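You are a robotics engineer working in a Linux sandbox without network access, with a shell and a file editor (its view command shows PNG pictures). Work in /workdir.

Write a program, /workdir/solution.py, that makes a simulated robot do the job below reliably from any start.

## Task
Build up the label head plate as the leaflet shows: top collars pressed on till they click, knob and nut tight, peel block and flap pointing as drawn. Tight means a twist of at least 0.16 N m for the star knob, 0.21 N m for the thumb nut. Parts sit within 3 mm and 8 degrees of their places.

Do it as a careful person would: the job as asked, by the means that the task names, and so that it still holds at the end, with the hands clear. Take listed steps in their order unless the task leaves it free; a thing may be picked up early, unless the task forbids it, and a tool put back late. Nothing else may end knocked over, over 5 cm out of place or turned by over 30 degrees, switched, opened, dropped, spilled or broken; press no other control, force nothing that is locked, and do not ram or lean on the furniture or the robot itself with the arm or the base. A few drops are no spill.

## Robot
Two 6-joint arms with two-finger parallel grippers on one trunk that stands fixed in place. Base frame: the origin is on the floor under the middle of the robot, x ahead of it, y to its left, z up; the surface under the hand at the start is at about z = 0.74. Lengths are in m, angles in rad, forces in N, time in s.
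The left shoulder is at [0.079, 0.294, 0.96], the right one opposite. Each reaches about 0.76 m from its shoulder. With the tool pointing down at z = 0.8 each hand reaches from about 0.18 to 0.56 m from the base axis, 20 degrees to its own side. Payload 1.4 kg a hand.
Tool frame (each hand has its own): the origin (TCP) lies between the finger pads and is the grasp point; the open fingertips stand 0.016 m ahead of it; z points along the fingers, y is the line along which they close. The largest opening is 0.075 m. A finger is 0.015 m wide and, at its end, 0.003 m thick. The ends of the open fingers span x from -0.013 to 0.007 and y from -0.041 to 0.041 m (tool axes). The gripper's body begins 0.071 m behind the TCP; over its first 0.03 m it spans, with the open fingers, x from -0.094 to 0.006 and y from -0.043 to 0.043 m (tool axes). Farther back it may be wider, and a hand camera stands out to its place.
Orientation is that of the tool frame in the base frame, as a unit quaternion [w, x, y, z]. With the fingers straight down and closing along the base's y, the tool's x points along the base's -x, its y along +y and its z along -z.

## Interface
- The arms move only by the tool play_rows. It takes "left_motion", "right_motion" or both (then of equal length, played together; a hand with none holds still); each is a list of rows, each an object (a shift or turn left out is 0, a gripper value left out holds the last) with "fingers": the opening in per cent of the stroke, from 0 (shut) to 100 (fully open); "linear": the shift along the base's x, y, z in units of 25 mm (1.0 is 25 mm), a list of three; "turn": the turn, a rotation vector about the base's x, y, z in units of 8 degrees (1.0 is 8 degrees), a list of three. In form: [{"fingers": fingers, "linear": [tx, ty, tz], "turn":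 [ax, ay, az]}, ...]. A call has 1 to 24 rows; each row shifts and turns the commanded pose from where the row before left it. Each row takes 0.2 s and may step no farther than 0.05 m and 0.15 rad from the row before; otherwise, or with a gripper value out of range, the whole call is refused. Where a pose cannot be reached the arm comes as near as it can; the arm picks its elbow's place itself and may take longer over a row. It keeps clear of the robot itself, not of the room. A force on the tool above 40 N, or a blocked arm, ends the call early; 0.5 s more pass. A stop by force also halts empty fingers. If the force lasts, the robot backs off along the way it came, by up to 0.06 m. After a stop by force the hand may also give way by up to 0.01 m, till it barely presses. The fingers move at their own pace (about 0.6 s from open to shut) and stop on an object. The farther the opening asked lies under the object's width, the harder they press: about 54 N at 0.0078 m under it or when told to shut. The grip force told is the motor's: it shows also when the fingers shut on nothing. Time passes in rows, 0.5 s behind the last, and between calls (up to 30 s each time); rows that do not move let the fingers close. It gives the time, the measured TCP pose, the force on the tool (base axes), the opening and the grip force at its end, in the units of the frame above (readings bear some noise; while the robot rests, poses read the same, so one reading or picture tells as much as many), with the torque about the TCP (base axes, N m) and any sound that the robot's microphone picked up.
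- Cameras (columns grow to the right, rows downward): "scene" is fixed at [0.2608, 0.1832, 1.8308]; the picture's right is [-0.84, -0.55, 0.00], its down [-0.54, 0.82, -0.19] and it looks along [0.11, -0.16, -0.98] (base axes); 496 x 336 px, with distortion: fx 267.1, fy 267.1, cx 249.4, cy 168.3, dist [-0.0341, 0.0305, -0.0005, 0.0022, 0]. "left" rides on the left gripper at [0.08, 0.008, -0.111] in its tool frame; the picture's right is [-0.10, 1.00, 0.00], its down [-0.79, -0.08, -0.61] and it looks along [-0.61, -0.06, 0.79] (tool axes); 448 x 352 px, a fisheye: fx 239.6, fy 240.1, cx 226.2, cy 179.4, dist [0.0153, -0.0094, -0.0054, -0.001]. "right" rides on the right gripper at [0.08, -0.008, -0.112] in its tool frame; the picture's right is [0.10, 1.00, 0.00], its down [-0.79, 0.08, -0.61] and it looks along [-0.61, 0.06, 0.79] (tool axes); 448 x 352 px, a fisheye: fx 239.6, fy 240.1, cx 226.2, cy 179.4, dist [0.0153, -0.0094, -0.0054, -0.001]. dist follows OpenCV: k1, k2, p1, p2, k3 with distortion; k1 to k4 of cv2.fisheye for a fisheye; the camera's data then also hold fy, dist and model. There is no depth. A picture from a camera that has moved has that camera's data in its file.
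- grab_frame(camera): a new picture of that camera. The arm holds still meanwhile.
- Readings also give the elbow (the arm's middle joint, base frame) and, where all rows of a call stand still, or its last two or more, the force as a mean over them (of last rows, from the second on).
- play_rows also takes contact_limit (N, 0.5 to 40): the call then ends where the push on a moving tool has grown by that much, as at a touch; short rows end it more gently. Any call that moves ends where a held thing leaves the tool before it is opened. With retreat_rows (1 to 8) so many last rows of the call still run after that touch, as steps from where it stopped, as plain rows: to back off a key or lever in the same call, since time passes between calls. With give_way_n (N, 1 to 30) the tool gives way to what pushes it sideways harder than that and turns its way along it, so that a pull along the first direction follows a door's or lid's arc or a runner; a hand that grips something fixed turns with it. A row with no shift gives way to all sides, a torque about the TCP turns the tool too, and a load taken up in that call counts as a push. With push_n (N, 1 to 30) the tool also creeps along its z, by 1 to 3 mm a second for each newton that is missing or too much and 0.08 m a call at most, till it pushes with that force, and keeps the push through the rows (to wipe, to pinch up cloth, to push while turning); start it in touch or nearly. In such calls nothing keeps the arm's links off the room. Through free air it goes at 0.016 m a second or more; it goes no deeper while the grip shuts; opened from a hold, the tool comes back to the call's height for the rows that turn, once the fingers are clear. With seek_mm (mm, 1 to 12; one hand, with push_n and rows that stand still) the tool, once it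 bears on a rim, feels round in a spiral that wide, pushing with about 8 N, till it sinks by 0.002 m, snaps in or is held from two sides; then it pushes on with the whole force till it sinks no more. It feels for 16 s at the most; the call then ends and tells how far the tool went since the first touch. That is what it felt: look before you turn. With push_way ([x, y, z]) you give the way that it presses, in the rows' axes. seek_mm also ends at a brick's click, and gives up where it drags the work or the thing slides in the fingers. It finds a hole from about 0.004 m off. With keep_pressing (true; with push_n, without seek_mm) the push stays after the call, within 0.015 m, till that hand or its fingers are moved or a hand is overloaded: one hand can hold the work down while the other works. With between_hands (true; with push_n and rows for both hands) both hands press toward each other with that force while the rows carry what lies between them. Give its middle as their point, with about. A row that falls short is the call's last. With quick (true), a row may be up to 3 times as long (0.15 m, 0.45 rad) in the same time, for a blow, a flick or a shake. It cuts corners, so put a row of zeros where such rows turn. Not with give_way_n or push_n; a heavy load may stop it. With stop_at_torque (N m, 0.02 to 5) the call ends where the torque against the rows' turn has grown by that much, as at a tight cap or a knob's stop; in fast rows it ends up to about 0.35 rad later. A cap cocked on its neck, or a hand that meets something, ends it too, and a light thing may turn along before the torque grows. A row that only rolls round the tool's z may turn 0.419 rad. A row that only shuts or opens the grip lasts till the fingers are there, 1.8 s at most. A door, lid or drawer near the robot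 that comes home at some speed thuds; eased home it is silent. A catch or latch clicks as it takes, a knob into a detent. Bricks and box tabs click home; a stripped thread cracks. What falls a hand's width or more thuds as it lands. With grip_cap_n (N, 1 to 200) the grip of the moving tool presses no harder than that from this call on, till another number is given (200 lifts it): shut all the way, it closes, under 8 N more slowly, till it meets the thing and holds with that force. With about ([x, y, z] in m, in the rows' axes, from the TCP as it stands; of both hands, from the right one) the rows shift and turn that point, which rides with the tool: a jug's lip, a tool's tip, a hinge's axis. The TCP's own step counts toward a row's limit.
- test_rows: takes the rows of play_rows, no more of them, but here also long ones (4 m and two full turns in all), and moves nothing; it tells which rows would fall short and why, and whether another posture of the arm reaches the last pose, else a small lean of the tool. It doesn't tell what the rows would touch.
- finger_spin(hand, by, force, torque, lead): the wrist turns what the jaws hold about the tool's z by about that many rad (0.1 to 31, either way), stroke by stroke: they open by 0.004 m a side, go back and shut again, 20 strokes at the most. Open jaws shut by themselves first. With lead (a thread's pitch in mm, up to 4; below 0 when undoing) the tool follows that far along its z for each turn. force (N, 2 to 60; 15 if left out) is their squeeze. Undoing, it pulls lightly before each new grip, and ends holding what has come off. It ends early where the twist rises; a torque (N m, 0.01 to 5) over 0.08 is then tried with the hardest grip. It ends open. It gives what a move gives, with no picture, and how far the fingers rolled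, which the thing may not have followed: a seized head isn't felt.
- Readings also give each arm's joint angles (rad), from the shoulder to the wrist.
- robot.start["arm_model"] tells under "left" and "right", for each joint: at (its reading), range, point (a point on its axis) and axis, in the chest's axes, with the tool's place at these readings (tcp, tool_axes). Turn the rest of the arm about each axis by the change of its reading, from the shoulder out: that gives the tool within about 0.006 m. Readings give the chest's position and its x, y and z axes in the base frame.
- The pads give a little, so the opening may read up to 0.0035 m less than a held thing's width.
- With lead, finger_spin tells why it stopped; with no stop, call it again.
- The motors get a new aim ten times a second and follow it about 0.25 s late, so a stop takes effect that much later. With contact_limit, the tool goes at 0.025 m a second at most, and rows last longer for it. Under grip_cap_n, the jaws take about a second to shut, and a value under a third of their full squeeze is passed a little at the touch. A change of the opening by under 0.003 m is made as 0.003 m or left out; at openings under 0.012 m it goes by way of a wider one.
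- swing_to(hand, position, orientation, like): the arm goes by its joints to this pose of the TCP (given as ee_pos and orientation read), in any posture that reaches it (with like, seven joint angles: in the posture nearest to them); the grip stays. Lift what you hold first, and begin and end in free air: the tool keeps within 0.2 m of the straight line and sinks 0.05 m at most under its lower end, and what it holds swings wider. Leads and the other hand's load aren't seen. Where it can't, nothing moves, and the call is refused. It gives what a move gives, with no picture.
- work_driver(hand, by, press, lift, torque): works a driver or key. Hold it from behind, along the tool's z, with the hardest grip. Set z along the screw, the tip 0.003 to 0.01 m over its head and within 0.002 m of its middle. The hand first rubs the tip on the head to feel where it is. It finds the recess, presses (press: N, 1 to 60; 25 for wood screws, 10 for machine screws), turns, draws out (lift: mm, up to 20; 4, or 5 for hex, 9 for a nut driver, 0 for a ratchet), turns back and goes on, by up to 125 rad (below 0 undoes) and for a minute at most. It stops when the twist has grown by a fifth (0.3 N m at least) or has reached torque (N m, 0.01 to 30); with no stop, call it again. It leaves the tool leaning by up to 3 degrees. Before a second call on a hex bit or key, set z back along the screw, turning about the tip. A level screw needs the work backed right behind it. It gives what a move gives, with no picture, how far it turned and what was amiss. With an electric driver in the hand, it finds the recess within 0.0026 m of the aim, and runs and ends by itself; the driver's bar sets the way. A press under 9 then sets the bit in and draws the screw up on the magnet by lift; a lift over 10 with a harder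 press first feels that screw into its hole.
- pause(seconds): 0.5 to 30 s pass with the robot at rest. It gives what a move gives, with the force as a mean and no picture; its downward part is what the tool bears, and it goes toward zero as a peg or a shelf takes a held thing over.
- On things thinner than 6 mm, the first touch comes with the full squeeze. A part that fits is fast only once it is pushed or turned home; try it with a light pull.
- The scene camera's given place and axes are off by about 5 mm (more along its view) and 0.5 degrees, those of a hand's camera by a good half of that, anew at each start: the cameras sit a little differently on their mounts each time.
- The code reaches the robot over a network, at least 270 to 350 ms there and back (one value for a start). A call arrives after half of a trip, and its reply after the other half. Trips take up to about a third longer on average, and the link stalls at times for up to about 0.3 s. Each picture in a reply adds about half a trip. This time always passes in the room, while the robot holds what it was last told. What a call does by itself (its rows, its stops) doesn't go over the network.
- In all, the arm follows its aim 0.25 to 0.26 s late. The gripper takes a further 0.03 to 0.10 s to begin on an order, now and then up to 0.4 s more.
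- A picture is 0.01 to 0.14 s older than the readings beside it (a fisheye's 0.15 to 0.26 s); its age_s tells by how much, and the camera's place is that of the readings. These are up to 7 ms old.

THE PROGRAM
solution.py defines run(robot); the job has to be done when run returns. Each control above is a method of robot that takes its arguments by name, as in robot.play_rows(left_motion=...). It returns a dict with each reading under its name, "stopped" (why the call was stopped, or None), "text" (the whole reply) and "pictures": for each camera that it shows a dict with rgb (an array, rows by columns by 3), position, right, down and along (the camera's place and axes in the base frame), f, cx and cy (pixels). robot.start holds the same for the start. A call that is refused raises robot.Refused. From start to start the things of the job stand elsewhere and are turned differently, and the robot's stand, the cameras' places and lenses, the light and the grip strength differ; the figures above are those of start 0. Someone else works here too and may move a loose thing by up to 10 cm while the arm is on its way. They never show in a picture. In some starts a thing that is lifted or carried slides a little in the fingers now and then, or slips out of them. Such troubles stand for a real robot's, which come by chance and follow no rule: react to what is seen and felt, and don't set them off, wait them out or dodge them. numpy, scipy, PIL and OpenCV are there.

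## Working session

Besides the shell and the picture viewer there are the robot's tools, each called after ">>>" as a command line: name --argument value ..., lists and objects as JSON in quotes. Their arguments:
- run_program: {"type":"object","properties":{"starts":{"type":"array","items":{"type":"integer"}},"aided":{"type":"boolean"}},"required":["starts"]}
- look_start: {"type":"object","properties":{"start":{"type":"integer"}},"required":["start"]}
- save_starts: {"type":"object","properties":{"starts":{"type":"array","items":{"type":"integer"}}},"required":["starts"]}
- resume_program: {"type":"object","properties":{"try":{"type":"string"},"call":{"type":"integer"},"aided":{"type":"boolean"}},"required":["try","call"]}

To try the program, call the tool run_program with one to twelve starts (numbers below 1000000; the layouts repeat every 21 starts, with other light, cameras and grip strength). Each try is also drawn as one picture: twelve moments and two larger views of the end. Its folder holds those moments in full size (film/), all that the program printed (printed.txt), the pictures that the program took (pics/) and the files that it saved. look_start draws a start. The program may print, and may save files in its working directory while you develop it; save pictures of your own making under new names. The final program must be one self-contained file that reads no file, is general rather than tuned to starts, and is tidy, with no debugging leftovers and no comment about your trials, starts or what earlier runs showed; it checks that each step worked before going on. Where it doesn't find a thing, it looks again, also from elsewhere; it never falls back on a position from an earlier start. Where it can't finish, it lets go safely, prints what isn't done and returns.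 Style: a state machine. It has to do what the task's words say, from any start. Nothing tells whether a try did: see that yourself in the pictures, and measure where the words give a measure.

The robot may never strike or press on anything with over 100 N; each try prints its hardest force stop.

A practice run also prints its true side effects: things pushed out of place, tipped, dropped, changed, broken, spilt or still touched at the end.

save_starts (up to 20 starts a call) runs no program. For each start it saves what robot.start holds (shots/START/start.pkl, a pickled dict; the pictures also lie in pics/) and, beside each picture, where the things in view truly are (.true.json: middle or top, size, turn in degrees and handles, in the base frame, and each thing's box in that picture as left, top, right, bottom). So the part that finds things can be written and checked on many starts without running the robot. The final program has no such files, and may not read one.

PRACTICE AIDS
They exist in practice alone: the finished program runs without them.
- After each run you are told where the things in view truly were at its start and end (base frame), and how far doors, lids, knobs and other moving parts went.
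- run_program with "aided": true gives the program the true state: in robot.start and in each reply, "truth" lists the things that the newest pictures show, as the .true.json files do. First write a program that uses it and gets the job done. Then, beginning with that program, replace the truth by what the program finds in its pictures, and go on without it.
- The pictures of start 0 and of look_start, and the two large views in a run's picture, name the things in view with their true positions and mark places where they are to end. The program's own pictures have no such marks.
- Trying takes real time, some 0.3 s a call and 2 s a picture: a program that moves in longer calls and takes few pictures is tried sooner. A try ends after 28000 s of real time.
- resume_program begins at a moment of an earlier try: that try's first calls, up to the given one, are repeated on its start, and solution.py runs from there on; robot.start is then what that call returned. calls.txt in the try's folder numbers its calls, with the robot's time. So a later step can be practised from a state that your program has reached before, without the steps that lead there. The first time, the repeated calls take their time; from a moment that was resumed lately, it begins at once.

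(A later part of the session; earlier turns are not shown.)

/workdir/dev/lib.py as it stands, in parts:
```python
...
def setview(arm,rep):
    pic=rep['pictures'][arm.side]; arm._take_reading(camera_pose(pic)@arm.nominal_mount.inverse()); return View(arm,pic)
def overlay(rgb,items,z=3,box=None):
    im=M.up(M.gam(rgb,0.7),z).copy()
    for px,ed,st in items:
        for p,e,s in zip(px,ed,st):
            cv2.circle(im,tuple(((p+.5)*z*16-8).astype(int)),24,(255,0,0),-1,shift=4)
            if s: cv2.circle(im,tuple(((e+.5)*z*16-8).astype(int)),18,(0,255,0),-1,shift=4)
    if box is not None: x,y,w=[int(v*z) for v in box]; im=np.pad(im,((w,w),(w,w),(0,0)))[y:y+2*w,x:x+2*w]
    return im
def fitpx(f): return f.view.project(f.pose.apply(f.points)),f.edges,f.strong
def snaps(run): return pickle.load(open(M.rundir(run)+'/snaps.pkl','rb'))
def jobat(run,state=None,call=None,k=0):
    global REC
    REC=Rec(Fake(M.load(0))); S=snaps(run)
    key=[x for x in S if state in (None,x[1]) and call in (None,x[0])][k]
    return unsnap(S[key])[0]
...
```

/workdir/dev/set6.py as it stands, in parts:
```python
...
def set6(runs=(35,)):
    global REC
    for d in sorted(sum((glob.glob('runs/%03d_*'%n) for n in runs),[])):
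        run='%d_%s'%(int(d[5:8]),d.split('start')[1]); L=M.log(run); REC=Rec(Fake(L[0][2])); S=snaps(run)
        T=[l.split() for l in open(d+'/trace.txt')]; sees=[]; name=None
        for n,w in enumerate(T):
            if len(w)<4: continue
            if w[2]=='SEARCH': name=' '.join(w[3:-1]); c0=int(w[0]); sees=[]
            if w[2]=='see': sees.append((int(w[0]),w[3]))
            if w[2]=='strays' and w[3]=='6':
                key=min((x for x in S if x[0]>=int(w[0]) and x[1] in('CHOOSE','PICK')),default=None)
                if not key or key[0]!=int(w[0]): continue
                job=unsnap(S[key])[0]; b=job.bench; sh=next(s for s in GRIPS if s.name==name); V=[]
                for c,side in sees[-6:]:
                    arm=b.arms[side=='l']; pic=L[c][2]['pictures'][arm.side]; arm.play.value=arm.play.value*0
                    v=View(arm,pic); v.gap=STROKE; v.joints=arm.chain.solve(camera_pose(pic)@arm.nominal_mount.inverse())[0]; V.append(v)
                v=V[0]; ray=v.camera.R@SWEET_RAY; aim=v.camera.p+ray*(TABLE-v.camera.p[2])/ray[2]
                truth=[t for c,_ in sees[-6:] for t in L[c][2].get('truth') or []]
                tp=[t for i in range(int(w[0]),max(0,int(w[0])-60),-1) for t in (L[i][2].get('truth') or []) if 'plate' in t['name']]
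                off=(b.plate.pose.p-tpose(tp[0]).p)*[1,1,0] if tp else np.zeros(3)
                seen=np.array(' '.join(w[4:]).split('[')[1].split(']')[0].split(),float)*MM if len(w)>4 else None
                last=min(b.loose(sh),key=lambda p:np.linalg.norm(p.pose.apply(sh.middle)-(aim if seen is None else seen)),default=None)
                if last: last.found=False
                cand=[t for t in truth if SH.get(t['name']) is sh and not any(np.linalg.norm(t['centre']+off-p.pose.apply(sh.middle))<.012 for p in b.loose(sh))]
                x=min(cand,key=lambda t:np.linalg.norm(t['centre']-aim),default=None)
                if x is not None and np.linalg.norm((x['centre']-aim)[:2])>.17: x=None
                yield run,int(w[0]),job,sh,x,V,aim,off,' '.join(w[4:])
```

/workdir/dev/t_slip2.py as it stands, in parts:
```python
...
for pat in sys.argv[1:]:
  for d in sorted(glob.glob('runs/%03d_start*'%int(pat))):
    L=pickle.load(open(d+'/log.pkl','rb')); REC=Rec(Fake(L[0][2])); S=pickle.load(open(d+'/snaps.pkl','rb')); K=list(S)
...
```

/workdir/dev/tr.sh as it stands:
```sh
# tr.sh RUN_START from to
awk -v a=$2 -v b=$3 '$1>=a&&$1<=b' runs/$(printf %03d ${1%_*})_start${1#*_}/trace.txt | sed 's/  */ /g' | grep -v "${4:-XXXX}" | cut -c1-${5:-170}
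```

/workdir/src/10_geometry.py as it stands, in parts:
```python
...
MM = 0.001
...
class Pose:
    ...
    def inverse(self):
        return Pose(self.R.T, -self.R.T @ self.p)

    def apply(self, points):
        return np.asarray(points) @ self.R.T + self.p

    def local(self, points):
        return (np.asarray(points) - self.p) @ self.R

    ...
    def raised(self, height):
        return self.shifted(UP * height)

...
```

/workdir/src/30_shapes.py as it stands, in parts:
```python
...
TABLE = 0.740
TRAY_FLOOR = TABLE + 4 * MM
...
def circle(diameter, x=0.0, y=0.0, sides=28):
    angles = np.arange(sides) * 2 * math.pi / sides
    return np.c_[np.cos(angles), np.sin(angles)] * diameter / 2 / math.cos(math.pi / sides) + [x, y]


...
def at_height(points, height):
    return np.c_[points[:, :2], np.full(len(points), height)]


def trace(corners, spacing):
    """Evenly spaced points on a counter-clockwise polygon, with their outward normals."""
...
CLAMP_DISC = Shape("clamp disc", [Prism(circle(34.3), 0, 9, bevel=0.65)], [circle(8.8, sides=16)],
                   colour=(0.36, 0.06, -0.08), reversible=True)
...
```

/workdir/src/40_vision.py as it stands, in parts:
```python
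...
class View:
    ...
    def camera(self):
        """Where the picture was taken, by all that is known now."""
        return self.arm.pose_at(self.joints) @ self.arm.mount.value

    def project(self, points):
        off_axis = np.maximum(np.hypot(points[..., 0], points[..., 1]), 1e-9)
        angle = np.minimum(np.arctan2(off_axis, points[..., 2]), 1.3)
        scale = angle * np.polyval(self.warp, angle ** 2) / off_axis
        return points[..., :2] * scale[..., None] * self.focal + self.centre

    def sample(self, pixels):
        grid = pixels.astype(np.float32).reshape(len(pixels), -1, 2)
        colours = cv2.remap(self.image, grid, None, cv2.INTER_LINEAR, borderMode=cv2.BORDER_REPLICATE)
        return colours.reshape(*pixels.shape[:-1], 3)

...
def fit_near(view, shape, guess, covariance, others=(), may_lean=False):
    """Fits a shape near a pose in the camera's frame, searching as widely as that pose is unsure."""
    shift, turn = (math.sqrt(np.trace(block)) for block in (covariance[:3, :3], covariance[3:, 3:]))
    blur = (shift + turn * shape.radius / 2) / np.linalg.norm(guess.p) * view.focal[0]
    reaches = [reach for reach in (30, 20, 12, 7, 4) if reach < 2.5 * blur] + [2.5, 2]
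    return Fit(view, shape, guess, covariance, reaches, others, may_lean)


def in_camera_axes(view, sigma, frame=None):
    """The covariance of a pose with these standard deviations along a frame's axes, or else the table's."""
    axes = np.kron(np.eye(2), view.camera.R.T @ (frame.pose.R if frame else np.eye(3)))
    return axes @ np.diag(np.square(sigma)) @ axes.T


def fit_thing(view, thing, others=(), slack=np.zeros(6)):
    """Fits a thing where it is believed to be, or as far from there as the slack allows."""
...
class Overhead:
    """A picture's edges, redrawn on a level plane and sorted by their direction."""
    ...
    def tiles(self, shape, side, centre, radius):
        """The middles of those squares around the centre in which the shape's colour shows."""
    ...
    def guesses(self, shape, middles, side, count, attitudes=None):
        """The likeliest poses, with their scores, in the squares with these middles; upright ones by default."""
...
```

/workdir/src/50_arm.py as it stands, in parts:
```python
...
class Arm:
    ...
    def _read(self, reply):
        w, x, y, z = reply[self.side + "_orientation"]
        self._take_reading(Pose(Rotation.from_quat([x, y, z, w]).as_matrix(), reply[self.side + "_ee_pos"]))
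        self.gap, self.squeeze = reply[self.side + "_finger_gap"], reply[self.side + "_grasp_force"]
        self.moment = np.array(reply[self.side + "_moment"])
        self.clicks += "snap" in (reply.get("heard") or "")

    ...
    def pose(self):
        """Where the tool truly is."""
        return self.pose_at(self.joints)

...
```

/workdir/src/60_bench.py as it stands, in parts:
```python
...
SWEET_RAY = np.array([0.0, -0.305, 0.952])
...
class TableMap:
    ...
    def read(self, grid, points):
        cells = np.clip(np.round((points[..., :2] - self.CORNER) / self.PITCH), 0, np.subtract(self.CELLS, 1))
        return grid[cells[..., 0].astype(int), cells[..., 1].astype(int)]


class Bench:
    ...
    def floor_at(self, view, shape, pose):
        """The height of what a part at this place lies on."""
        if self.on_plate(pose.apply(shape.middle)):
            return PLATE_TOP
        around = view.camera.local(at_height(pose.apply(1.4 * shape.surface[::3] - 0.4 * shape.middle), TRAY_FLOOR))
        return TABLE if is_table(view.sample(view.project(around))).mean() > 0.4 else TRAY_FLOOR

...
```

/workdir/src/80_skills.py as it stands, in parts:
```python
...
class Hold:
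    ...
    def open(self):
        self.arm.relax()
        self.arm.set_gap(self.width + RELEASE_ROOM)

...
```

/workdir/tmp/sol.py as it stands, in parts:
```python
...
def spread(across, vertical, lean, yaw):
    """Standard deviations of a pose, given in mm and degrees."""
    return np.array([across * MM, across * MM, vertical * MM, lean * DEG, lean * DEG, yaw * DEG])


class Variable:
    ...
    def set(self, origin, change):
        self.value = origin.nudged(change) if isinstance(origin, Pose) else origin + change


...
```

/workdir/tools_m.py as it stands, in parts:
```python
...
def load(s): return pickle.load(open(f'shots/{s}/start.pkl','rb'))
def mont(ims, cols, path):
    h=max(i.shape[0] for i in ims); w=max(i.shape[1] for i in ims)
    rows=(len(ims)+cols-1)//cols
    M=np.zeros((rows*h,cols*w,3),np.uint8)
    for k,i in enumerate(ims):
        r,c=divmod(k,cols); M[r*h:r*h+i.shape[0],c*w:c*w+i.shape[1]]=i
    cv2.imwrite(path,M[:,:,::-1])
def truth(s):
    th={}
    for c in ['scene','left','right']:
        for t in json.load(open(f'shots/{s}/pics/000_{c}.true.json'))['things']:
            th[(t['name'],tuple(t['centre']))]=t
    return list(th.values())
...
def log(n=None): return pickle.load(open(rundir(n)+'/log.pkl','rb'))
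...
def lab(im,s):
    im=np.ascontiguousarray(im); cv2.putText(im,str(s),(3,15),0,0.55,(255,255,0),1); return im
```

```bash
cd /workdir && sh dev/tr.sh 39_40 484 566 "xxx" 170; sh dev/tr.sh 39_38 460 512 "xxx" 150;  sh dev/tr.sh 39_21 425 440 "xxx" 150
```

```text
 484 1034 close True gap20.5 [ 1.1 0. 11.4]
 484 1034 LIFT clip-on collar 1 
 487 1037 see l plate T n26(37) q0.92 s0.4 | clip- T n86 q0.86 s1.0 c0.3 
 487 1037 CARRY clip-on collar 1 
 490 1044 see l plate T n93(103) q1.00 s1.0 | clip- T n85 q0.28 s1.0 c0.4/n92 q0.68 s0.7 c0.3 
 490 1044 INSERT clip-on collar 1 
 493 1048 see l plate T n89(93) q0.99 s0.7 | clip- T n92 q0.68 s0.5 c0.3/n92 q0.66 s0.5 c0.3 
 496 1052 see l plate T n90 q1.00 s0.7 | clip- T n92 q0.79 s0.5 c0.3/n92 q0.79 s0.4 c0.3 
 496 1052 hover at[-0.5 0.5 57.9] lean0.2 yaw-0.1 gap20.2 F[-1.6 1.4 0. ] M-0.02
 498 1062 wriggle at[ 1.3 1.2 55.5] lean1.0 yaw0.1 gap20.2 F[-0.7 0.3 9.1] M-0.01
 498 1062 touches at[ 1.1 1. 53.8] lean0.8 yaw0.1 gap20.2 F[-0.7 0.3 9.1] M-0.01
 498 1062 INSERT clip-on collar 2 
 501 1066 see l plate T n92(97) q1.00 s1.5 | clip- T n91 q0.81 s0.4 c0.3 
 504 1069 see l plate T n90 q1.00 s0.9 | clip- T n91 q0.80 s0.4 c0.3/n92 q0.80 s0.3 c0.3 
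 504 1069 hover at[-0. -0. 58.4] lean0.1 yaw-0.2 gap20.2 F[-1.1 2.2 -0.3] M0.03
 506 1079 wriggle at[ 2.7 1.7 54.7] lean0.8 yaw0.1 gap20.2 F[ 1.4 -1.7 8.4] M-0.04
 506 1079 touches at[ 2.3 1.3 53.6] lean0.6 yaw0.1 gap20.2 F[ 1.4 -1.7 8.4] M-0.04
 506 1079 INSERT clip-on collar 3 
 509 1083 see l plate T n90(96) q1.00 s2.2 | clip- T n93 q0.75 s0.4 c0.3/n92 q0.73 s0.3 c0.3 
 512 1086 see l plate T n89(95) q1.00 s1.5 | clip- T n93 q0.79 s0.3 c0.3/n94 q0.78 s0.2 c0.3 
 512 1086 hover at[-1. 0.5 57.9] lean0.4 yaw0.2 gap20.2 F[-1.7 2. -0.9] M0.04
 514 1096 wriggle at[ 1.1 2.5 54.9] lean1.0 yaw0.0 gap20.2 F[ 1. -2. 7.7] M-0.01
 514 1096 touches at[ 0.6 2. 53.6] lean0.8 yaw0.0 gap20.2 F[ 1. -2. 7.7] M-0.01
 514 1096 INSERT clip-on collar 4 
 517 1100 see l plate T n89(93) q1.00 s2.7 | clip- T n92 q0.72 s0.3 c0.3/n93 q0.74 s0.3 c0.3 
 520 1103 see l plate T n89(93) q1.00 s2.7 | clip- T n92 q0.73 s0.2 c0.3/n94 q0.70 s0.4 c0.3 
 520 1103 hover at[ 0.1 0.4 57.5] lean0.0 yaw-0.1 gap20.2 F[ 1.8 -2.3 0.7] M0.01
 522 1113 wriggle at[ 1.8 -0. 54.1] lean0.8 yaw0.0 gap20.2 F[ 1.1 -2. 7.6] M-0.03
 522 1113 touches at[ 1.5 -0.3 53.4] lean0.6 yaw0.0 gap20.2 F[ 1.1 -2. 7.6] M-0.03
 522 1113 INSERT clip-on collar 5 
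 525 1117 see l plate T n89(93) q1.00 s1.6 | clip- T n92 q0.78 s0.2 c0.3/n92 q0.79 s0.4 c0.3 
 528 1121 see l plate T n88(92) q1.00 s2.0 | clip- T n92 q0.78 s0.2 c0.3/n92 q0.80 s0.4 c0.3 
 528 1121 hover at[ 2.5 2.1 62.2] lean0.4 yaw0.1 gap20.2 F[-1.7 2.8 -0.8] M0.04
 530 1130 wriggle at[ 3. 4.3 54.7] lean1.2 yaw-0.1 gap20.2 F[ 2. -2. 7.7] M-0.01
 530 1130 touches at[ 2.5 3.8 53.6] lean1.0 yaw-0.1 gap20.2 F[ 2. -2. 7.7] M-0.01
 530 1130 INSERT clip-on collar 6 
 533 1134 see l plate T n90(96) q1.00 s0.7 | clip- T n93 q0.74 s0.2 c0.3/n92 q0.74 s0.2 c0.3 
 536 1138 see l plate T n91(96) q1.00 s0.5 | clip- T n92 q0.77 s0.2 c0.3/n93 q0.77 s0.3 c0.3 
 536 1138 hover at[-2.8 -0.3 55.6] lean0.1 yaw-0.1 gap20.2 F[ 1.5 -3.2 -0.2] M0.01
 538 1147 wriggle at[-0.1 1.3 54.2] lean1.0 yaw0.0 gap20.2 F[ 0.6 -0.2 6.6] M0.02
 538 1147 touches at[-0.5 0.9 53.4] lean0.8 yaw-0.0 gap20.2 F[ 0.6 -0.2 6.6] M0.02
 538 1147 INSERT clip-on collar 7 
 541 1151 see l plate T n88 q1.00 s2.9 | clip- T n92 q0.68 s0.3 c0.3/n93 q0.70 s0.2 c0.3 
 544 1155 see l plate T n88 q1.00 s0.8 | clip- T n93 q0.76 s0.2 c0.3/n92 q0.79 s0.1 c0.3 
 544 1155 hover at[ 2. 0.6 60.3] lean0.3 yaw0.1 gap20.2 F[-1.4 2. -1.2] M-0.02
 546 1164 wriggle at[ 4.7 0.9 54.2] lean1.1 yaw0.2 gap20.2 F[ 1.1 -1.2 7.7] M-0.03
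 546 1164 touches at[ 4.3 0.5 53.4] lean0.9 yaw0.2 gap20.2 F[ 1.1 -1.2 7.7] M-0.03
 546 1164 INSERT clip-on collar 8 
 546 1164 SET_DOWN clip-on collar 1 
 549 1170 see l plate T n75(102) q0.96 s1.8 | clip- T n92 q0.74 s0.3 c0.2/n92 q0.78 s0.3 c0.1 
 552 1179 CHOOSE clip-on collar 2 
 552 1179 PICK clip-on collar 2 right tilt16 swing0 [500.4 -1.5 740. ]
 558 1201 see r plate N n12(17) q1.00 s0.8 
 558 1201 stock clar drer clsc stob peck thut flap
 561 1206 see r plate N n12 q1.00 s0.8 | clip- T n121 q0.82 s0.2 c0.2 
 564 1210 see r plate N n8(14) q0.00 s0.0 | clip- T n120 q0.80 s0.7 c0.1/n121 q0.79 s0.3 c0.1 
 566 1214 close True gap20.9 [ 0.6 0. 11.5]
 566 1214 LIFT clip-on collar 2 
 460 950 see r plate T n69(87) q1.00 s3.1 
 460 950 sits True n82 q0.99 s1.4 c0.1 share 0.63 z0.2 
 460 950 CHOOSE clamp disc 1 
 460 950 PICK clamp disc 1 right tilt0 swing-15 [ 441. -473.4 744. ]
 463 957 see r plate N n0 q0.00 s0.0 
 463 957 stock stob peck thut flap
 463 957 CHOOSE clamp disc 2 
 463 957 SEARCH clamp disc 1 
 465 963 see r plate T n39 q0.92 s0.8 
 468 969 see r plate T n64(70) q1.00 s1.3 
 472 978 see r plate N n0 q0.00 s0.0 
 472 978 strays 3 
 476 994 see r plate T n66(96) q1.00 s1.1 
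 476 994 strays 1 
 476 994 stock stob peck thut flap
 479 1002 see r plate T n43(53) q1.00 s1.3 
 479 1002 strays 1 
 479 1002 stock stob peck thut flap
 482 1009 see r plate T n138(157) q1.00 s1.8 
 482 1009 strays 1 0.68[304.8 -5.9 774. ] l95
 482 1009 stock stob peck thut flap
 484 1018 see r plate T n121(145) q1.00 s1.0 
 484 1018 strays 1 0.89[ 386.2 -425.5 763.9] l60 0.73[ 281.9 -121.1 781.4] l54
 487 1024 see r plate T n69 q1.00 s1.5 
 490 1030 see r plate T n92(97) q1.00 s1.2 
 494 1040 see r plate N n0 q0.00 s0.0 
 494 1040 strays 3 0.67[ 388.5 -418.3 764.6] l73 0.58[ 441. -473.6 745. ] l0
 497 1054 see r plate T n62 q1.00 s1.7 
 500 1060 see r plate T n126(137) q0.98 s2.1 
 504 1070 see r plate N n0 q0.00 s0.0 
 504 1070 strays 6 0.69[ 440.8 -473.2 747.3] l0 0.65[ 441.4 -473.3 746.1] l0
 504 1070 cpu 31
 504 1070 CHOOSE clamp disc 3 
 504 1070 PICK clamp disc 2 right tilt0 swing-15 [ 440.8 -473.2 744. ]
 507 1082 see r plate N n0 q0.00 s0.0 
 507 1082 stock clsc stob peck thut flap
 510 1088 see r plate N n0 q0.00 s0.0 | clamp T n102 q0.52 s1.0 c0.5/n102 q0.55 s1.1 c0.5 
 425 919 see r plate T n113(118) q1.00 s1.4 
 425 919 sits True n82 q0.99 s1.1 c0.1 share 0.63 z-0.0 
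 425 919 CHOOSE clamp disc 1 
 425 919 PICK clamp disc 1 right tilt0 swing45 [ 518.6 -291.6 744. ]
 428 924 see r plate T n100 q1.00 s2.4 
 428 924 stock clsc stob peck flap
 431 930 see r plate T n91 q0.97 s1.2 | clamp F n102 q0.48 s0.7 c0.5/n102 q0.56 s0.7 c0.5 
 434 933 see r plate F n86 q0.80 s1.1 | clamp F n102 q0.49 s0.4 c0.8/n102 q0.48 s0.1 c0.8 
 436 938 SEARCH clamp disc 1 
 440 944 see r plate T n39 q1.00 s1.6 
```

```bash
cd /workdir && cat dev/ov.py; python dev/ov.py 39_40 487,235,250,50 490,235,250,50 496,235,250,50 504,235,250,50 549,235,250,50 569,235,250,50
```

```text
# ov.py RUN CALL... : pictures with the last fits drawn in
exec(open('dev/lib.py').read())
run=sys.argv[1]; L=M.log(run); F=pickle.load(open(M.rundir(run)+'/fits.pkl','rb')); base=min(k[0] for k in snaps(run)); ims=[]
for c in sys.argv[2:]:
    c,*box=map(int,c.split(',')); i=c-base
    while L[i][0]!='grab_frame': i-=1
    rgb=list(L[i][2]['pictures'].values())[0]['rgb']
    z=1.4 if not box else 220/box[2]
    ims.append(M.lab(overlay(rgb,[f[2:5] for f in F if f[0]==c],z,box or None),c))
M.mont(ims,2 if len(ims)<5 else 3,'tmp/a.png')
```

View /workdir/tmp/a.png

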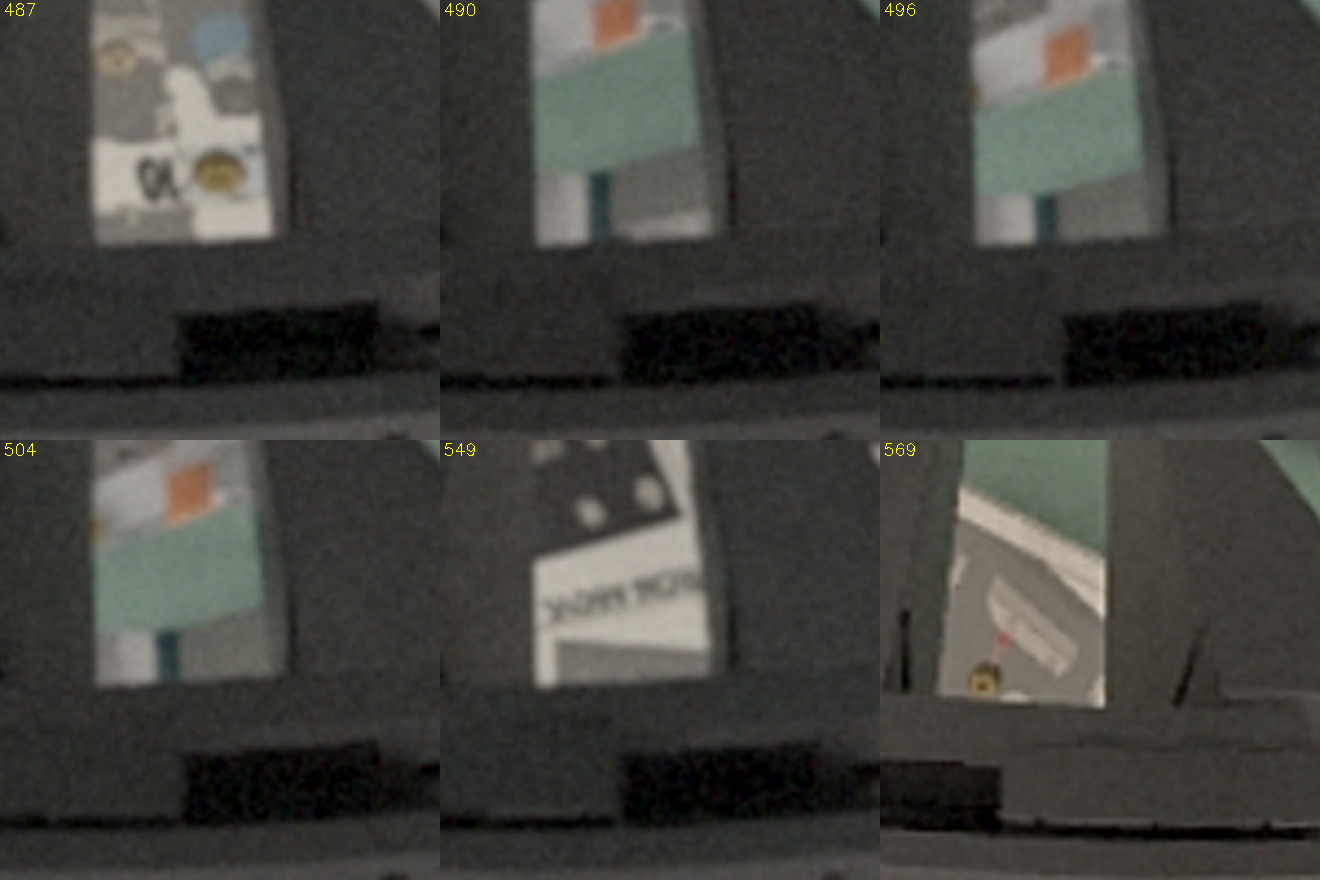

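```bash
cd /workdir && python dev/ov.py 39_40 487,220,150,50 490,220,150,50 496,220,150,50 504,220,150,50 549,220,150,50 569,235,150,50
```

```text
(no output)
```

View /workdir/tmp/a.png

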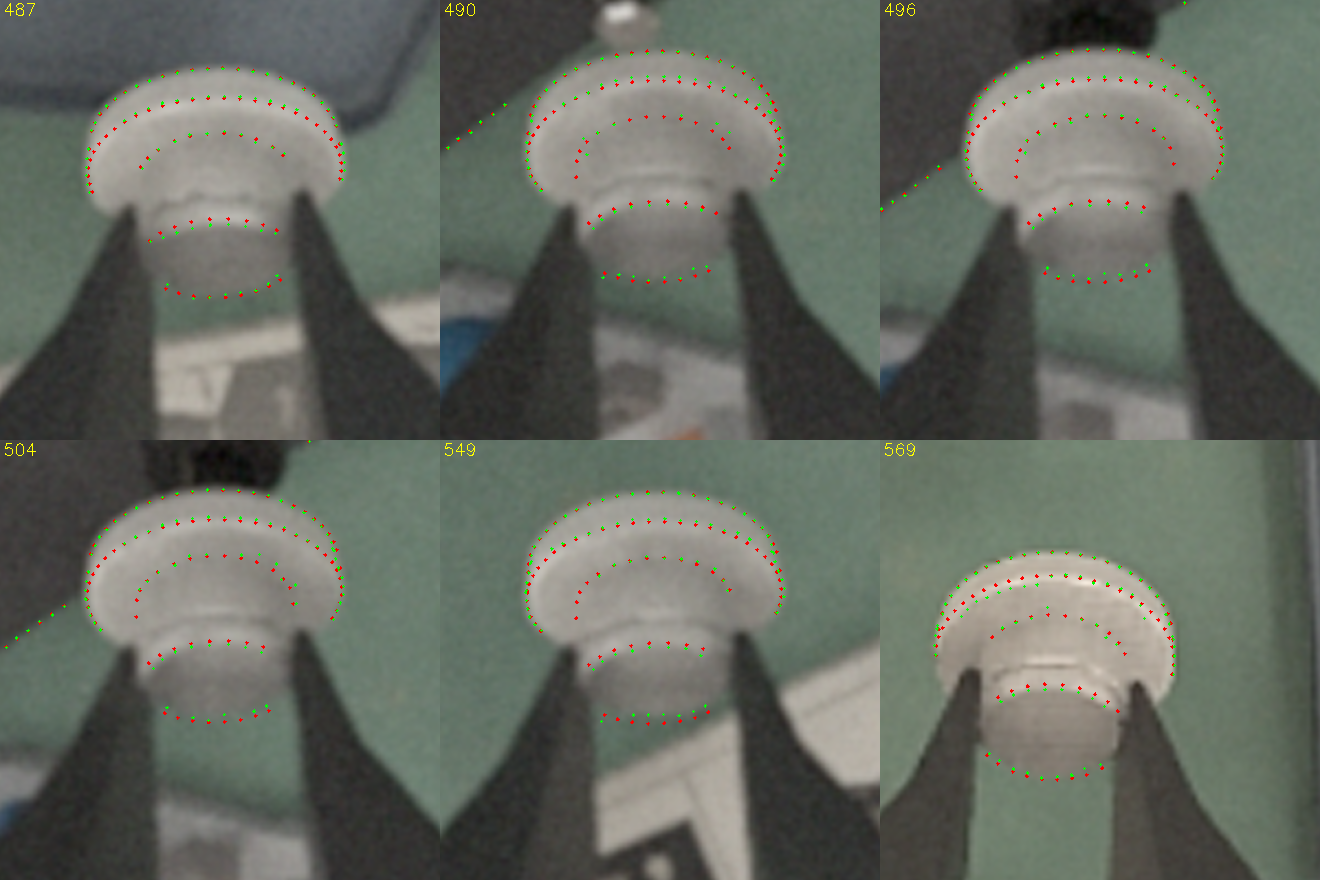

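```bash
cd /workdir && cat > tmp/t7.py <<'EOF'
exec(open('/workdir/dev/lib.py').read())
ims=[]
for run,calls in (('39_38',(463,507,510)),('39_21',(428,431,434))):
    L=M.log(run); S=snaps(run)
    key=[k for k in S if k[1]=='PICK' and k[0]<calls[0]][-1]; j=jobat(run,key[1],key[0]); arm=j.grasp.arm; p=j.grasp.part
    for c in calls:
        v=setview(arm,L[c][2]); f=fit_thing(v,p,[],spread(2,1,0,3)); px=v.project(v.camera.local(p.pose.apply(p.shape.middle)))
        print(run,c,f.quality,f.colour_miss,f.strong.mean(),f.soft.mean())
        ims.append(M.lab(overlay(L[c][2]['pictures'][arm.side]['rgb'],[fitpx(f)],220/45,(*px,45)),c))
M.mont(ims,3,'tmp/a.png')
EOF
python tmp/t7.py
```

```text
39_38 463 0.4923076923076923 0.28743787962031037 0.8823529411764706 0.39215686274509803
39_38 507 0.5507614213197969 0.3054123733510973 0.8365384615384616 0.40384615384615385
39_38 510 0.5634517766497462 0.5179575440748928 0.9134615384615384 0.40384615384615385
39_21 428 0.5538461538461539 0.1730844787626695 0.8725490196078431 0.39215686274509803
39_21 431 0.5256410256410257 0.5011423021516165 0.9117647058823529 0.39215686274509803
39_21 434 0.48717948717948717 0.7637292181774046 0.8137254901960784 0.39215686274509803
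```

View /workdir/tmp/a.png

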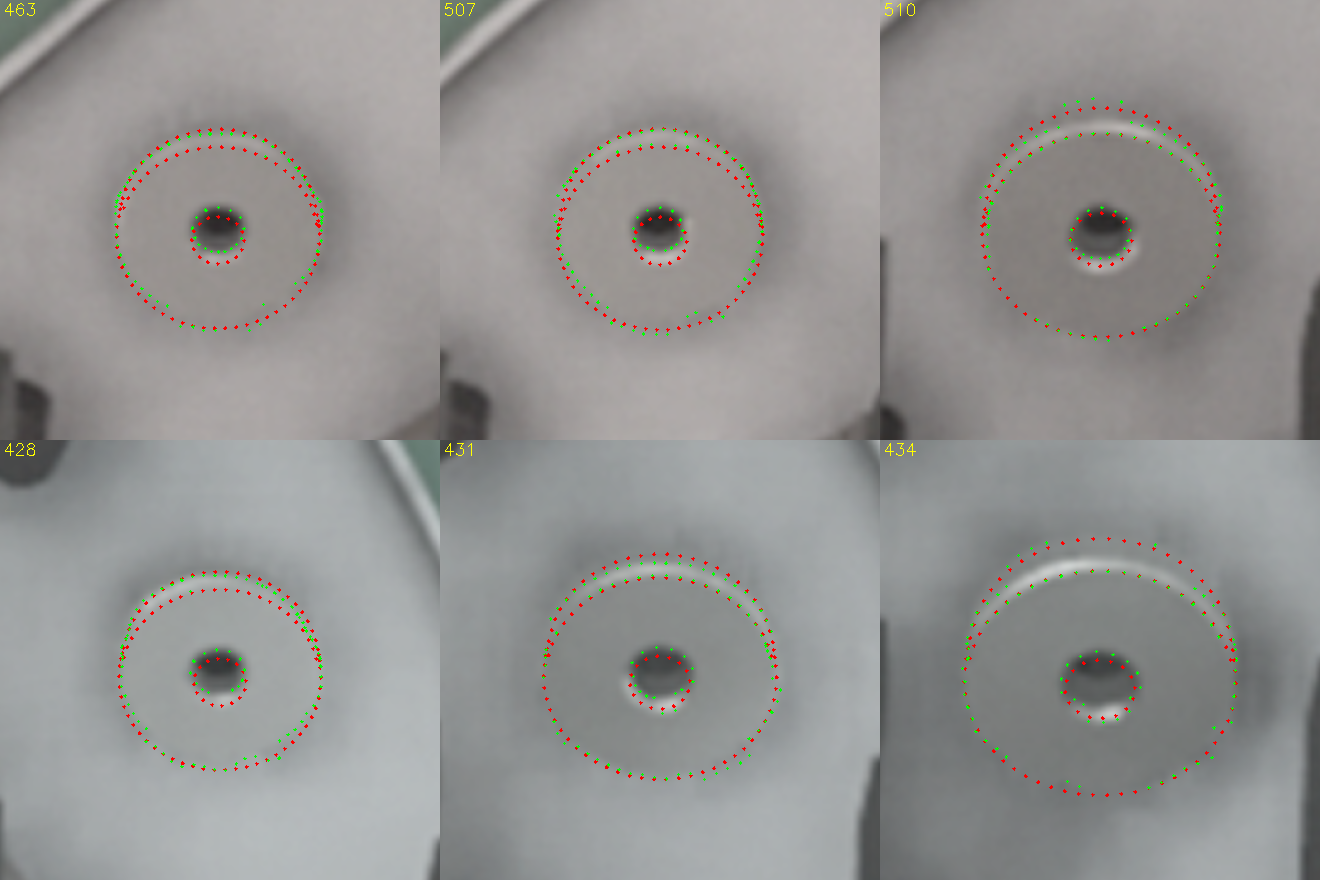

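```bash
cd /workdir && cat > tmp/t8.py <<'EOF'
exec(open('/workdir/dev/lib.py').read())
import re
part=int(sys.argv[1]); out=[]
runs=[d for p in (34,36,39) for d in sorted(glob.glob('runs/%03d_start*'%p))][part::2]
for d in runs:
    run=d[6:].replace('_start','_'); L=M.log(run); S=snaps(run); T=open(d+'/trace.txt').read().split('\n')
    picks=[int(l.split()[0]) for l in T if 'PICK clamp' in l]; lift=[int(l.split()[0]) for l in T if 'LIFT clamp' in l][0]
    kk=[k for k in S if k[1]=='PICK' and k[0]<lift][-1]; j=jobat(run,kk[1],kk[0]); b=j.bench; true=j.grasp.part.pose.p.copy()
    calls=[int(l.split()[0]) for l in T if ' stock' in l or (' see' in l and '| clamp' in l and int(l.split()[0])<lift)]
    for c in sorted(set(calls)):
        side=L[c][1]['camera']; arm=next(a for a in b.arms if a.side==side); v=setview(arm,L[c][2]); cam=v.camera
        g=[x for x in L[:c] if x[0]!='grab_frame'][-1][2]; v.gap=g[side+'_finger_gap']
        ov=Overhead(v,TRAY_FLOOR+10*MM,1.25*MM,.36); cen=cam.apply(SWEET_RAY*(cam.p[2]-TABLE)/-(cam.R@SWEET_RAY)[2]); sh=CLAMP_DISC
        cov=in_camera_axes(v,spread(2,1.5,0,5))
        for sc,gu in ov.guesses(sh,ov.tiles(sh,.06,cen,.2),.06,8):
            if sc<.4: continue
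            gu=gu.raised(b.floor_at(v,sh,gu)-TRAY_FLOOR); f=fit_near(v,sh,cam.inverse()@gu,cov)
            if f.count<12 or f.share<.7 or f.quality<.25: continue
            ring=lambda r,z: v.sample(v.project(f.pose.apply(at_height(circle(r,sides=12)*MM,z)))).mean(axis=1)
            hole=np.percentile(np.r_[ring(3,.009),ring(6,.009)],25); face=ring(22,.009)
            p=(cam@f.pose).p; ok=np.linalg.norm((p-true)[:2])<.008 and c<lift
            other=min([(np.linalg.norm((p-x.pose.p)[:2]),x.shape.name) for x in b.parts if x.found]+[(0.012,'-')])[1]
            out.append((run,c,ok,sc,f.quality,f.colour_miss,hole/np.median(face),np.std(face)/np.median(face),np.linalg.norm(f.pose.p),other,p))
pickle.dump(out,open('tmp/disc%d.pkl'%part,'wb'))
EOF
(python tmp/t8.py 0 & python tmp/t8.py 1; wait) 2>&1 | tail; cat > tmp/t9.py <<'EOF'
import pickle,numpy as np
np.set_printoptions(precision=2,suppress=True,linewidth=170)
O=sum((pickle.load(open('/workdir/tmp/disc%d.pkl'%k,'rb')) for k in (0,1)),[])
T=[o for o in O if o[2]]; F=[o for o in O if not o[2]]
print(len(T),len(F))
for nm,X in (('true',T),('false',F)):
    A=np.array([o[3:9] for o in X]); print(nm,'score q col hole std dist'); print(np.percentile(A,[0,2,10,25,50,75,90,100],axis=0))
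cur=lambda o:o[3]>.55 and o[4]>.5 and o[5]<1 and o[3]+o[4]>1.35
print('current: true',sum(map(cur,T)),'false',sum(map(cur,F)))
import collections
by=collections.defaultdict(list)
for o in T: by[o[0]].append('%.2f/%.2f%s'%(o[3],o[4],'' if cur(o) else '!'))
for k,v in by.items(): print(k,' '.join(v))
EOF
python tmp/t9.py
```

```text
142 3520
true score q col hole std dist
[[0.46 0.26 0.02 0.06 0.   0.15]
 [0.5  0.3  0.03 0.13 0.01 0.15]
 [0.65 0.51 0.05 0.17 0.01 0.16]
 [0.78 0.63 0.08 0.24 0.01 0.17]
 [0.85 0.75 0.2  0.32 0.02 0.22]
 [0.91 0.82 0.43 0.43 0.04 0.3 ]
 [0.94 0.87 0.63 0.57 0.07 0.36]
 [0.98 0.94 1.03 1.05 0.21 0.42]]
false score q col hole std dist
[[0.4  0.25 0.04 0.03 0.   0.14]
 [0.41 0.26 0.13 0.12 0.01 0.19]
 [0.46 0.28 0.2  0.25 0.02 0.21]
 [0.51 0.33 0.32 0.53 0.07 0.24]
 [0.61 0.4  0.58 0.99 0.17 0.28]
 [0.84 0.5  1.36 1.11 0.29 0.32]
 [0.92 0.59 2.23 1.26 0.58 0.36]
 [1.   0.94 4.86 3.4  3.58 0.46]]
current: true 115 false 618
34_23 0.94/0.83 0.90/0.89 0.95/0.81 0.55/0.26! 0.82/0.63 0.83/0.83 0.50/0.27! 0.87/0.68
34_26 0.84/0.84 0.97/0.73 0.97/0.90 0.57/0.57! 0.96/0.82 0.85/0.68 0.88/0.61 0.53/0.40! 0.92/0.82
36_27 0.75/0.67 0.90/0.84 0.54/0.43! 0.94/0.82 0.95/0.74 0.79/0.56! 0.84/0.74 0.85/0.68
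36_30 0.78/0.72 0.57/0.54! 0.93/0.78 0.94/0.85 0.53/0.32! 0.82/0.64 0.80/0.76 0.85/0.75
36_32 0.94/0.78 0.92/0.85 0.82/0.72 0.81/0.65 0.76/0.63 0.79/0.80 0.59/0.30!
36_35 0.86/0.89 0.92/0.94 0.78/0.86 0.95/0.77 0.81/0.67 0.86/0.78 0.91/0.80
39_21 0.70/0.63! 0.85/0.81 0.87/0.87 0.91/0.76 0.79/0.53! 0.73/0.55! 0.73/0.51! 0.64/0.55! 0.86/0.85 0.86/0.82 0.73/0.61! 0.65/0.43!
39_25 0.85/0.89 0.94/0.92 0.92/0.81 0.76/0.80 0.77/0.63 0.80/0.74
39_36 0.83/0.86 0.85/0.92 0.94/0.73 0.77/0.62 0.79/0.78 0.88/0.82
39_38 0.92/0.79 0.71/0.73 0.76/0.74 0.76/0.74 0.75/0.30! 0.78/0.52! 0.82/0.66
34_24 0.92/0.85 0.96/0.80 0.92/0.83 0.85/0.69 0.77/0.65 0.74/0.55!
34_39 0.69/0.75 0.91/0.87 0.86/0.86 0.46/0.29! 0.91/0.78 0.78/0.54! 0.77/0.66 0.52/0.31! 0.86/0.67
36_28 0.86/0.84 0.91/0.76 0.94/0.76 0.89/0.75 0.89/0.65 0.91/0.79
36_31 0.84/0.78 0.93/0.82 0.77/0.64 0.81/0.61 0.82/0.59 0.50/0.43! 0.85/0.65
36_34 0.88/0.90 0.95/0.84 0.64/0.77 0.81/0.58 0.84/0.77 0.94/0.76
36_75 0.89/0.88 0.82/0.71 0.80/0.72 0.85/0.84
39_22 0.85/0.76 0.81/0.81 0.95/0.78 0.81/0.54! 0.82/0.69 0.85/0.64
39_29 0.66/0.79 0.98/0.85 0.95/0.82 0.82/0.70 0.85/0.74 0.89/0.81
39_37 0.95/0.90 0.95/0.90 0.86/0.84 0.91/0.73 0.79/0.47! 0.83/0.84 0.50/0.50!
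39_40 0.93/0.82 0.87/0.87 0.80/0.70 0.94/0.86 0.89/0.87 0.81/0.55 0.71/0.44!
```

```bash
cd /workdir && cat >> tmp/t9.py <<'EOF'
print('----')
for bonus in (0,.1,.15,.2,.25):
    cue=lambda o:o[6]<.62 and o[7]<.08
    new=lambda o:o[3]>.55 and o[4]+bonus*cue(o)>.5 and o[5]<1 and o[3]+o[4]+bonus*cue(o)>1.35
    print(bonus,sum(map(new,T)),collections.Counter(o[9] for o in F if new(o)))
print([ (o[0],o[1],np.array(o[3:9]),o[10]) for o in F if new(o) and o[9]=='-'][:12])
print('true w/o cue',[(o[0],o[1],np.array(o[3:9])) for o in T if not cue(o) and o[3]>.6])
EOF
python tmp/t9.py | awk '/----/{f=1} f' | sed 's/), (/)\n(/g'
```

```text
----
0 115 Counter({'-': 562, 'clip-on collar': 31, 'flat collar': 25})
0.1 124 Counter({'-': 609, 'clip-on collar': 31, 'flat collar': 25})
0.15 124 Counter({'-': 617, 'clip-on collar': 31, 'flat collar': 25, 'peel block': 1})
0.2 125 Counter({'-': 623, 'clip-on collar': 31, 'flat collar': 25, 'peel block': 2, 'flap': 1})
0.25 127 Counter({'-': 628, 'clip-on collar': 31, 'flat collar': 25, 'peel block': 3, 'flap': 1})
[('34_23', 41, array([0.98, 0.62, 0.57, 0.29, 0.01, 0.39]), array([0.42, 0.14, 0.74]))
('34_23', 44, array([0.99, 0.61, 0.73, 0.31, 0.02, 0.33]), array([0.42, 0.14, 0.75]))
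('34_23', 44, array([0.98, 0.61, 0.62, 0.18, 0.01, 0.37]), array([0.44, 0.2 , 0.75]))
('34_23', 44, array([0.79, 0.59, 0.32, 1.15, 0.24, 0.4 ]), array([0.55, 0.1 , 0.75]))
('34_23', 61, array([1.  , 0.86, 0.73, 0.06, 0.01, 0.26]), array([0.42, 0.14, 0.75]))
('34_23', 61, array([1.  , 0.72, 0.78, 0.24, 0.01, 0.28]), array([0.44, 0.2 , 0.75]))
('34_23', 61, array([0.98, 0.57, 0.8 , 0.32, 0.01, 0.31]), array([0.46, 0.27, 0.74]))
('34_23', 61, array([0.89, 0.57, 0.43, 1.32, 0.18, 0.34]), array([0.57, 0.16, 0.75]))
('34_23', 61, array([0.85, 0.61, 0.32, 1.27, 0.22, 0.33]), array([0.55, 0.1 , 0.74]))
('34_23', 67, array([0.99, 0.59, 0.73, 0.36, 0.01, 0.35]), array([0.42, 0.14, 0.74]))
('34_23', 70, array([0.99, 0.6 , 0.62, 0.35, 0.02, 0.36]), array([0.45, 0.26, 0.75]))
('34_23', 70, array([0.68, 0.61, 0.44, 0.24, 0.02, 0.38]), array([0.41, 0.14, 0.75]))]
true w/o cue [('34_23', 403, array([0.87, 0.68, 0.56, 0.27, 0.09, 0.15]))
('36_27', 442, array([0.84, 0.74, 0.49, 0.35, 0.09, 0.17]))
('36_27', 444, array([0.85, 0.68, 0.6 , 0.42, 0.09, 0.15]))
('39_21', 434, array([0.73, 0.51, 0.76, 0.64, 0.05, 0.16]))
('34_24', 507, array([0.74, 0.55, 0.99, 0.63, 0.04, 0.16]))
('36_34', 594, array([0.64, 0.77, 0.29, 0.32, 0.21, 0.25]))
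('39_22', 422, array([0.85, 0.64, 0.67, 0.55, 0.09, 0.15]))]
```

```bash
cd /workdir && cat >> tmp/t9.py <<'EOF'
print('====')
import sys; sys.path[:0]=['/workdir']; import tools_m as M
def near(o):
    s=int(o[0].split('_')[1])%21; tr=[t for t in M.truth(s) if t['name'] in ('flat collar','clip-on collar','guide roller')]
    return min(np.linalg.norm(np.array(t['centre'][:2])-o[10][:2]) for t in tr)<.05
G=[o for o in F if o[3]>.55 and o[5]<1 and o[4]>.3 and o[9] not in ('flat collar','clip-on collar') and not near(o)]
for bonus in (0,.1,.15,.2,.25):
  for usecue in (1,0):
    cue=lambda o:(o[6]<.66 and o[7]<.1) or not usecue
    new=lambda o:o[3]>.55 and o[4]+bonus*cue(o)>.5 and o[5]<1 and o[3]+o[4]+bonus*cue(o)>1.35
    print(bonus,usecue,sum(map(new,T)),collections.Counter(o[9] for o in G if new(o)))
bonus=.15;usecue=1
for o in G:
    if new(o): print(o[0],o[1],np.array(o[3:9]),o[9],o[10])
EOF
python tmp/t9.py | awk '/====/{f=1} f'
```

```text
====
0 1 115 Counter({'-': 3})
0 0 115 Counter({'-': 3})
0.1 1 125 Counter({'-': 3})
0.1 0 125 Counter({'-': 17, 'guide roller': 2, 'flap': 2})
0.15 1 126 Counter({'-': 3, 'peel block': 1})
0.15 0 126 Counter({'-': 39, 'flap': 5, 'peel block': 4, 'guide roller': 2})
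0.2 1 127 Counter({'-': 5, 'peel block': 2, 'flap': 1})
0.2 0 127 Counter({'-': 51, 'flap': 10, 'peel block': 7, 'guide roller': 2})
0.25 1 129 Counter({'-': 7, 'peel block': 3, 'flap': 1})
0.25 0 130 Counter({'-': 87, 'flap': 15, 'peel block': 11, 'guide roller': 2})
36_32 861 [0.83 0.55 0.56 1.01 0.1  0.25] - [0.3  0.01 0.75]
36_35 68 [0.62 0.59 0.77 0.43 0.05 0.39] peel block [ 0.49 -0.45  0.74]
39_36 250 [0.88 0.52 0.31 0.42 0.32 0.3 ] - [ 0.38 -0.07  0.75]
39_40 558 [0.92 0.51 0.59 1.28 0.18 0.21] - [ 0.5  -0.    0.74]
```

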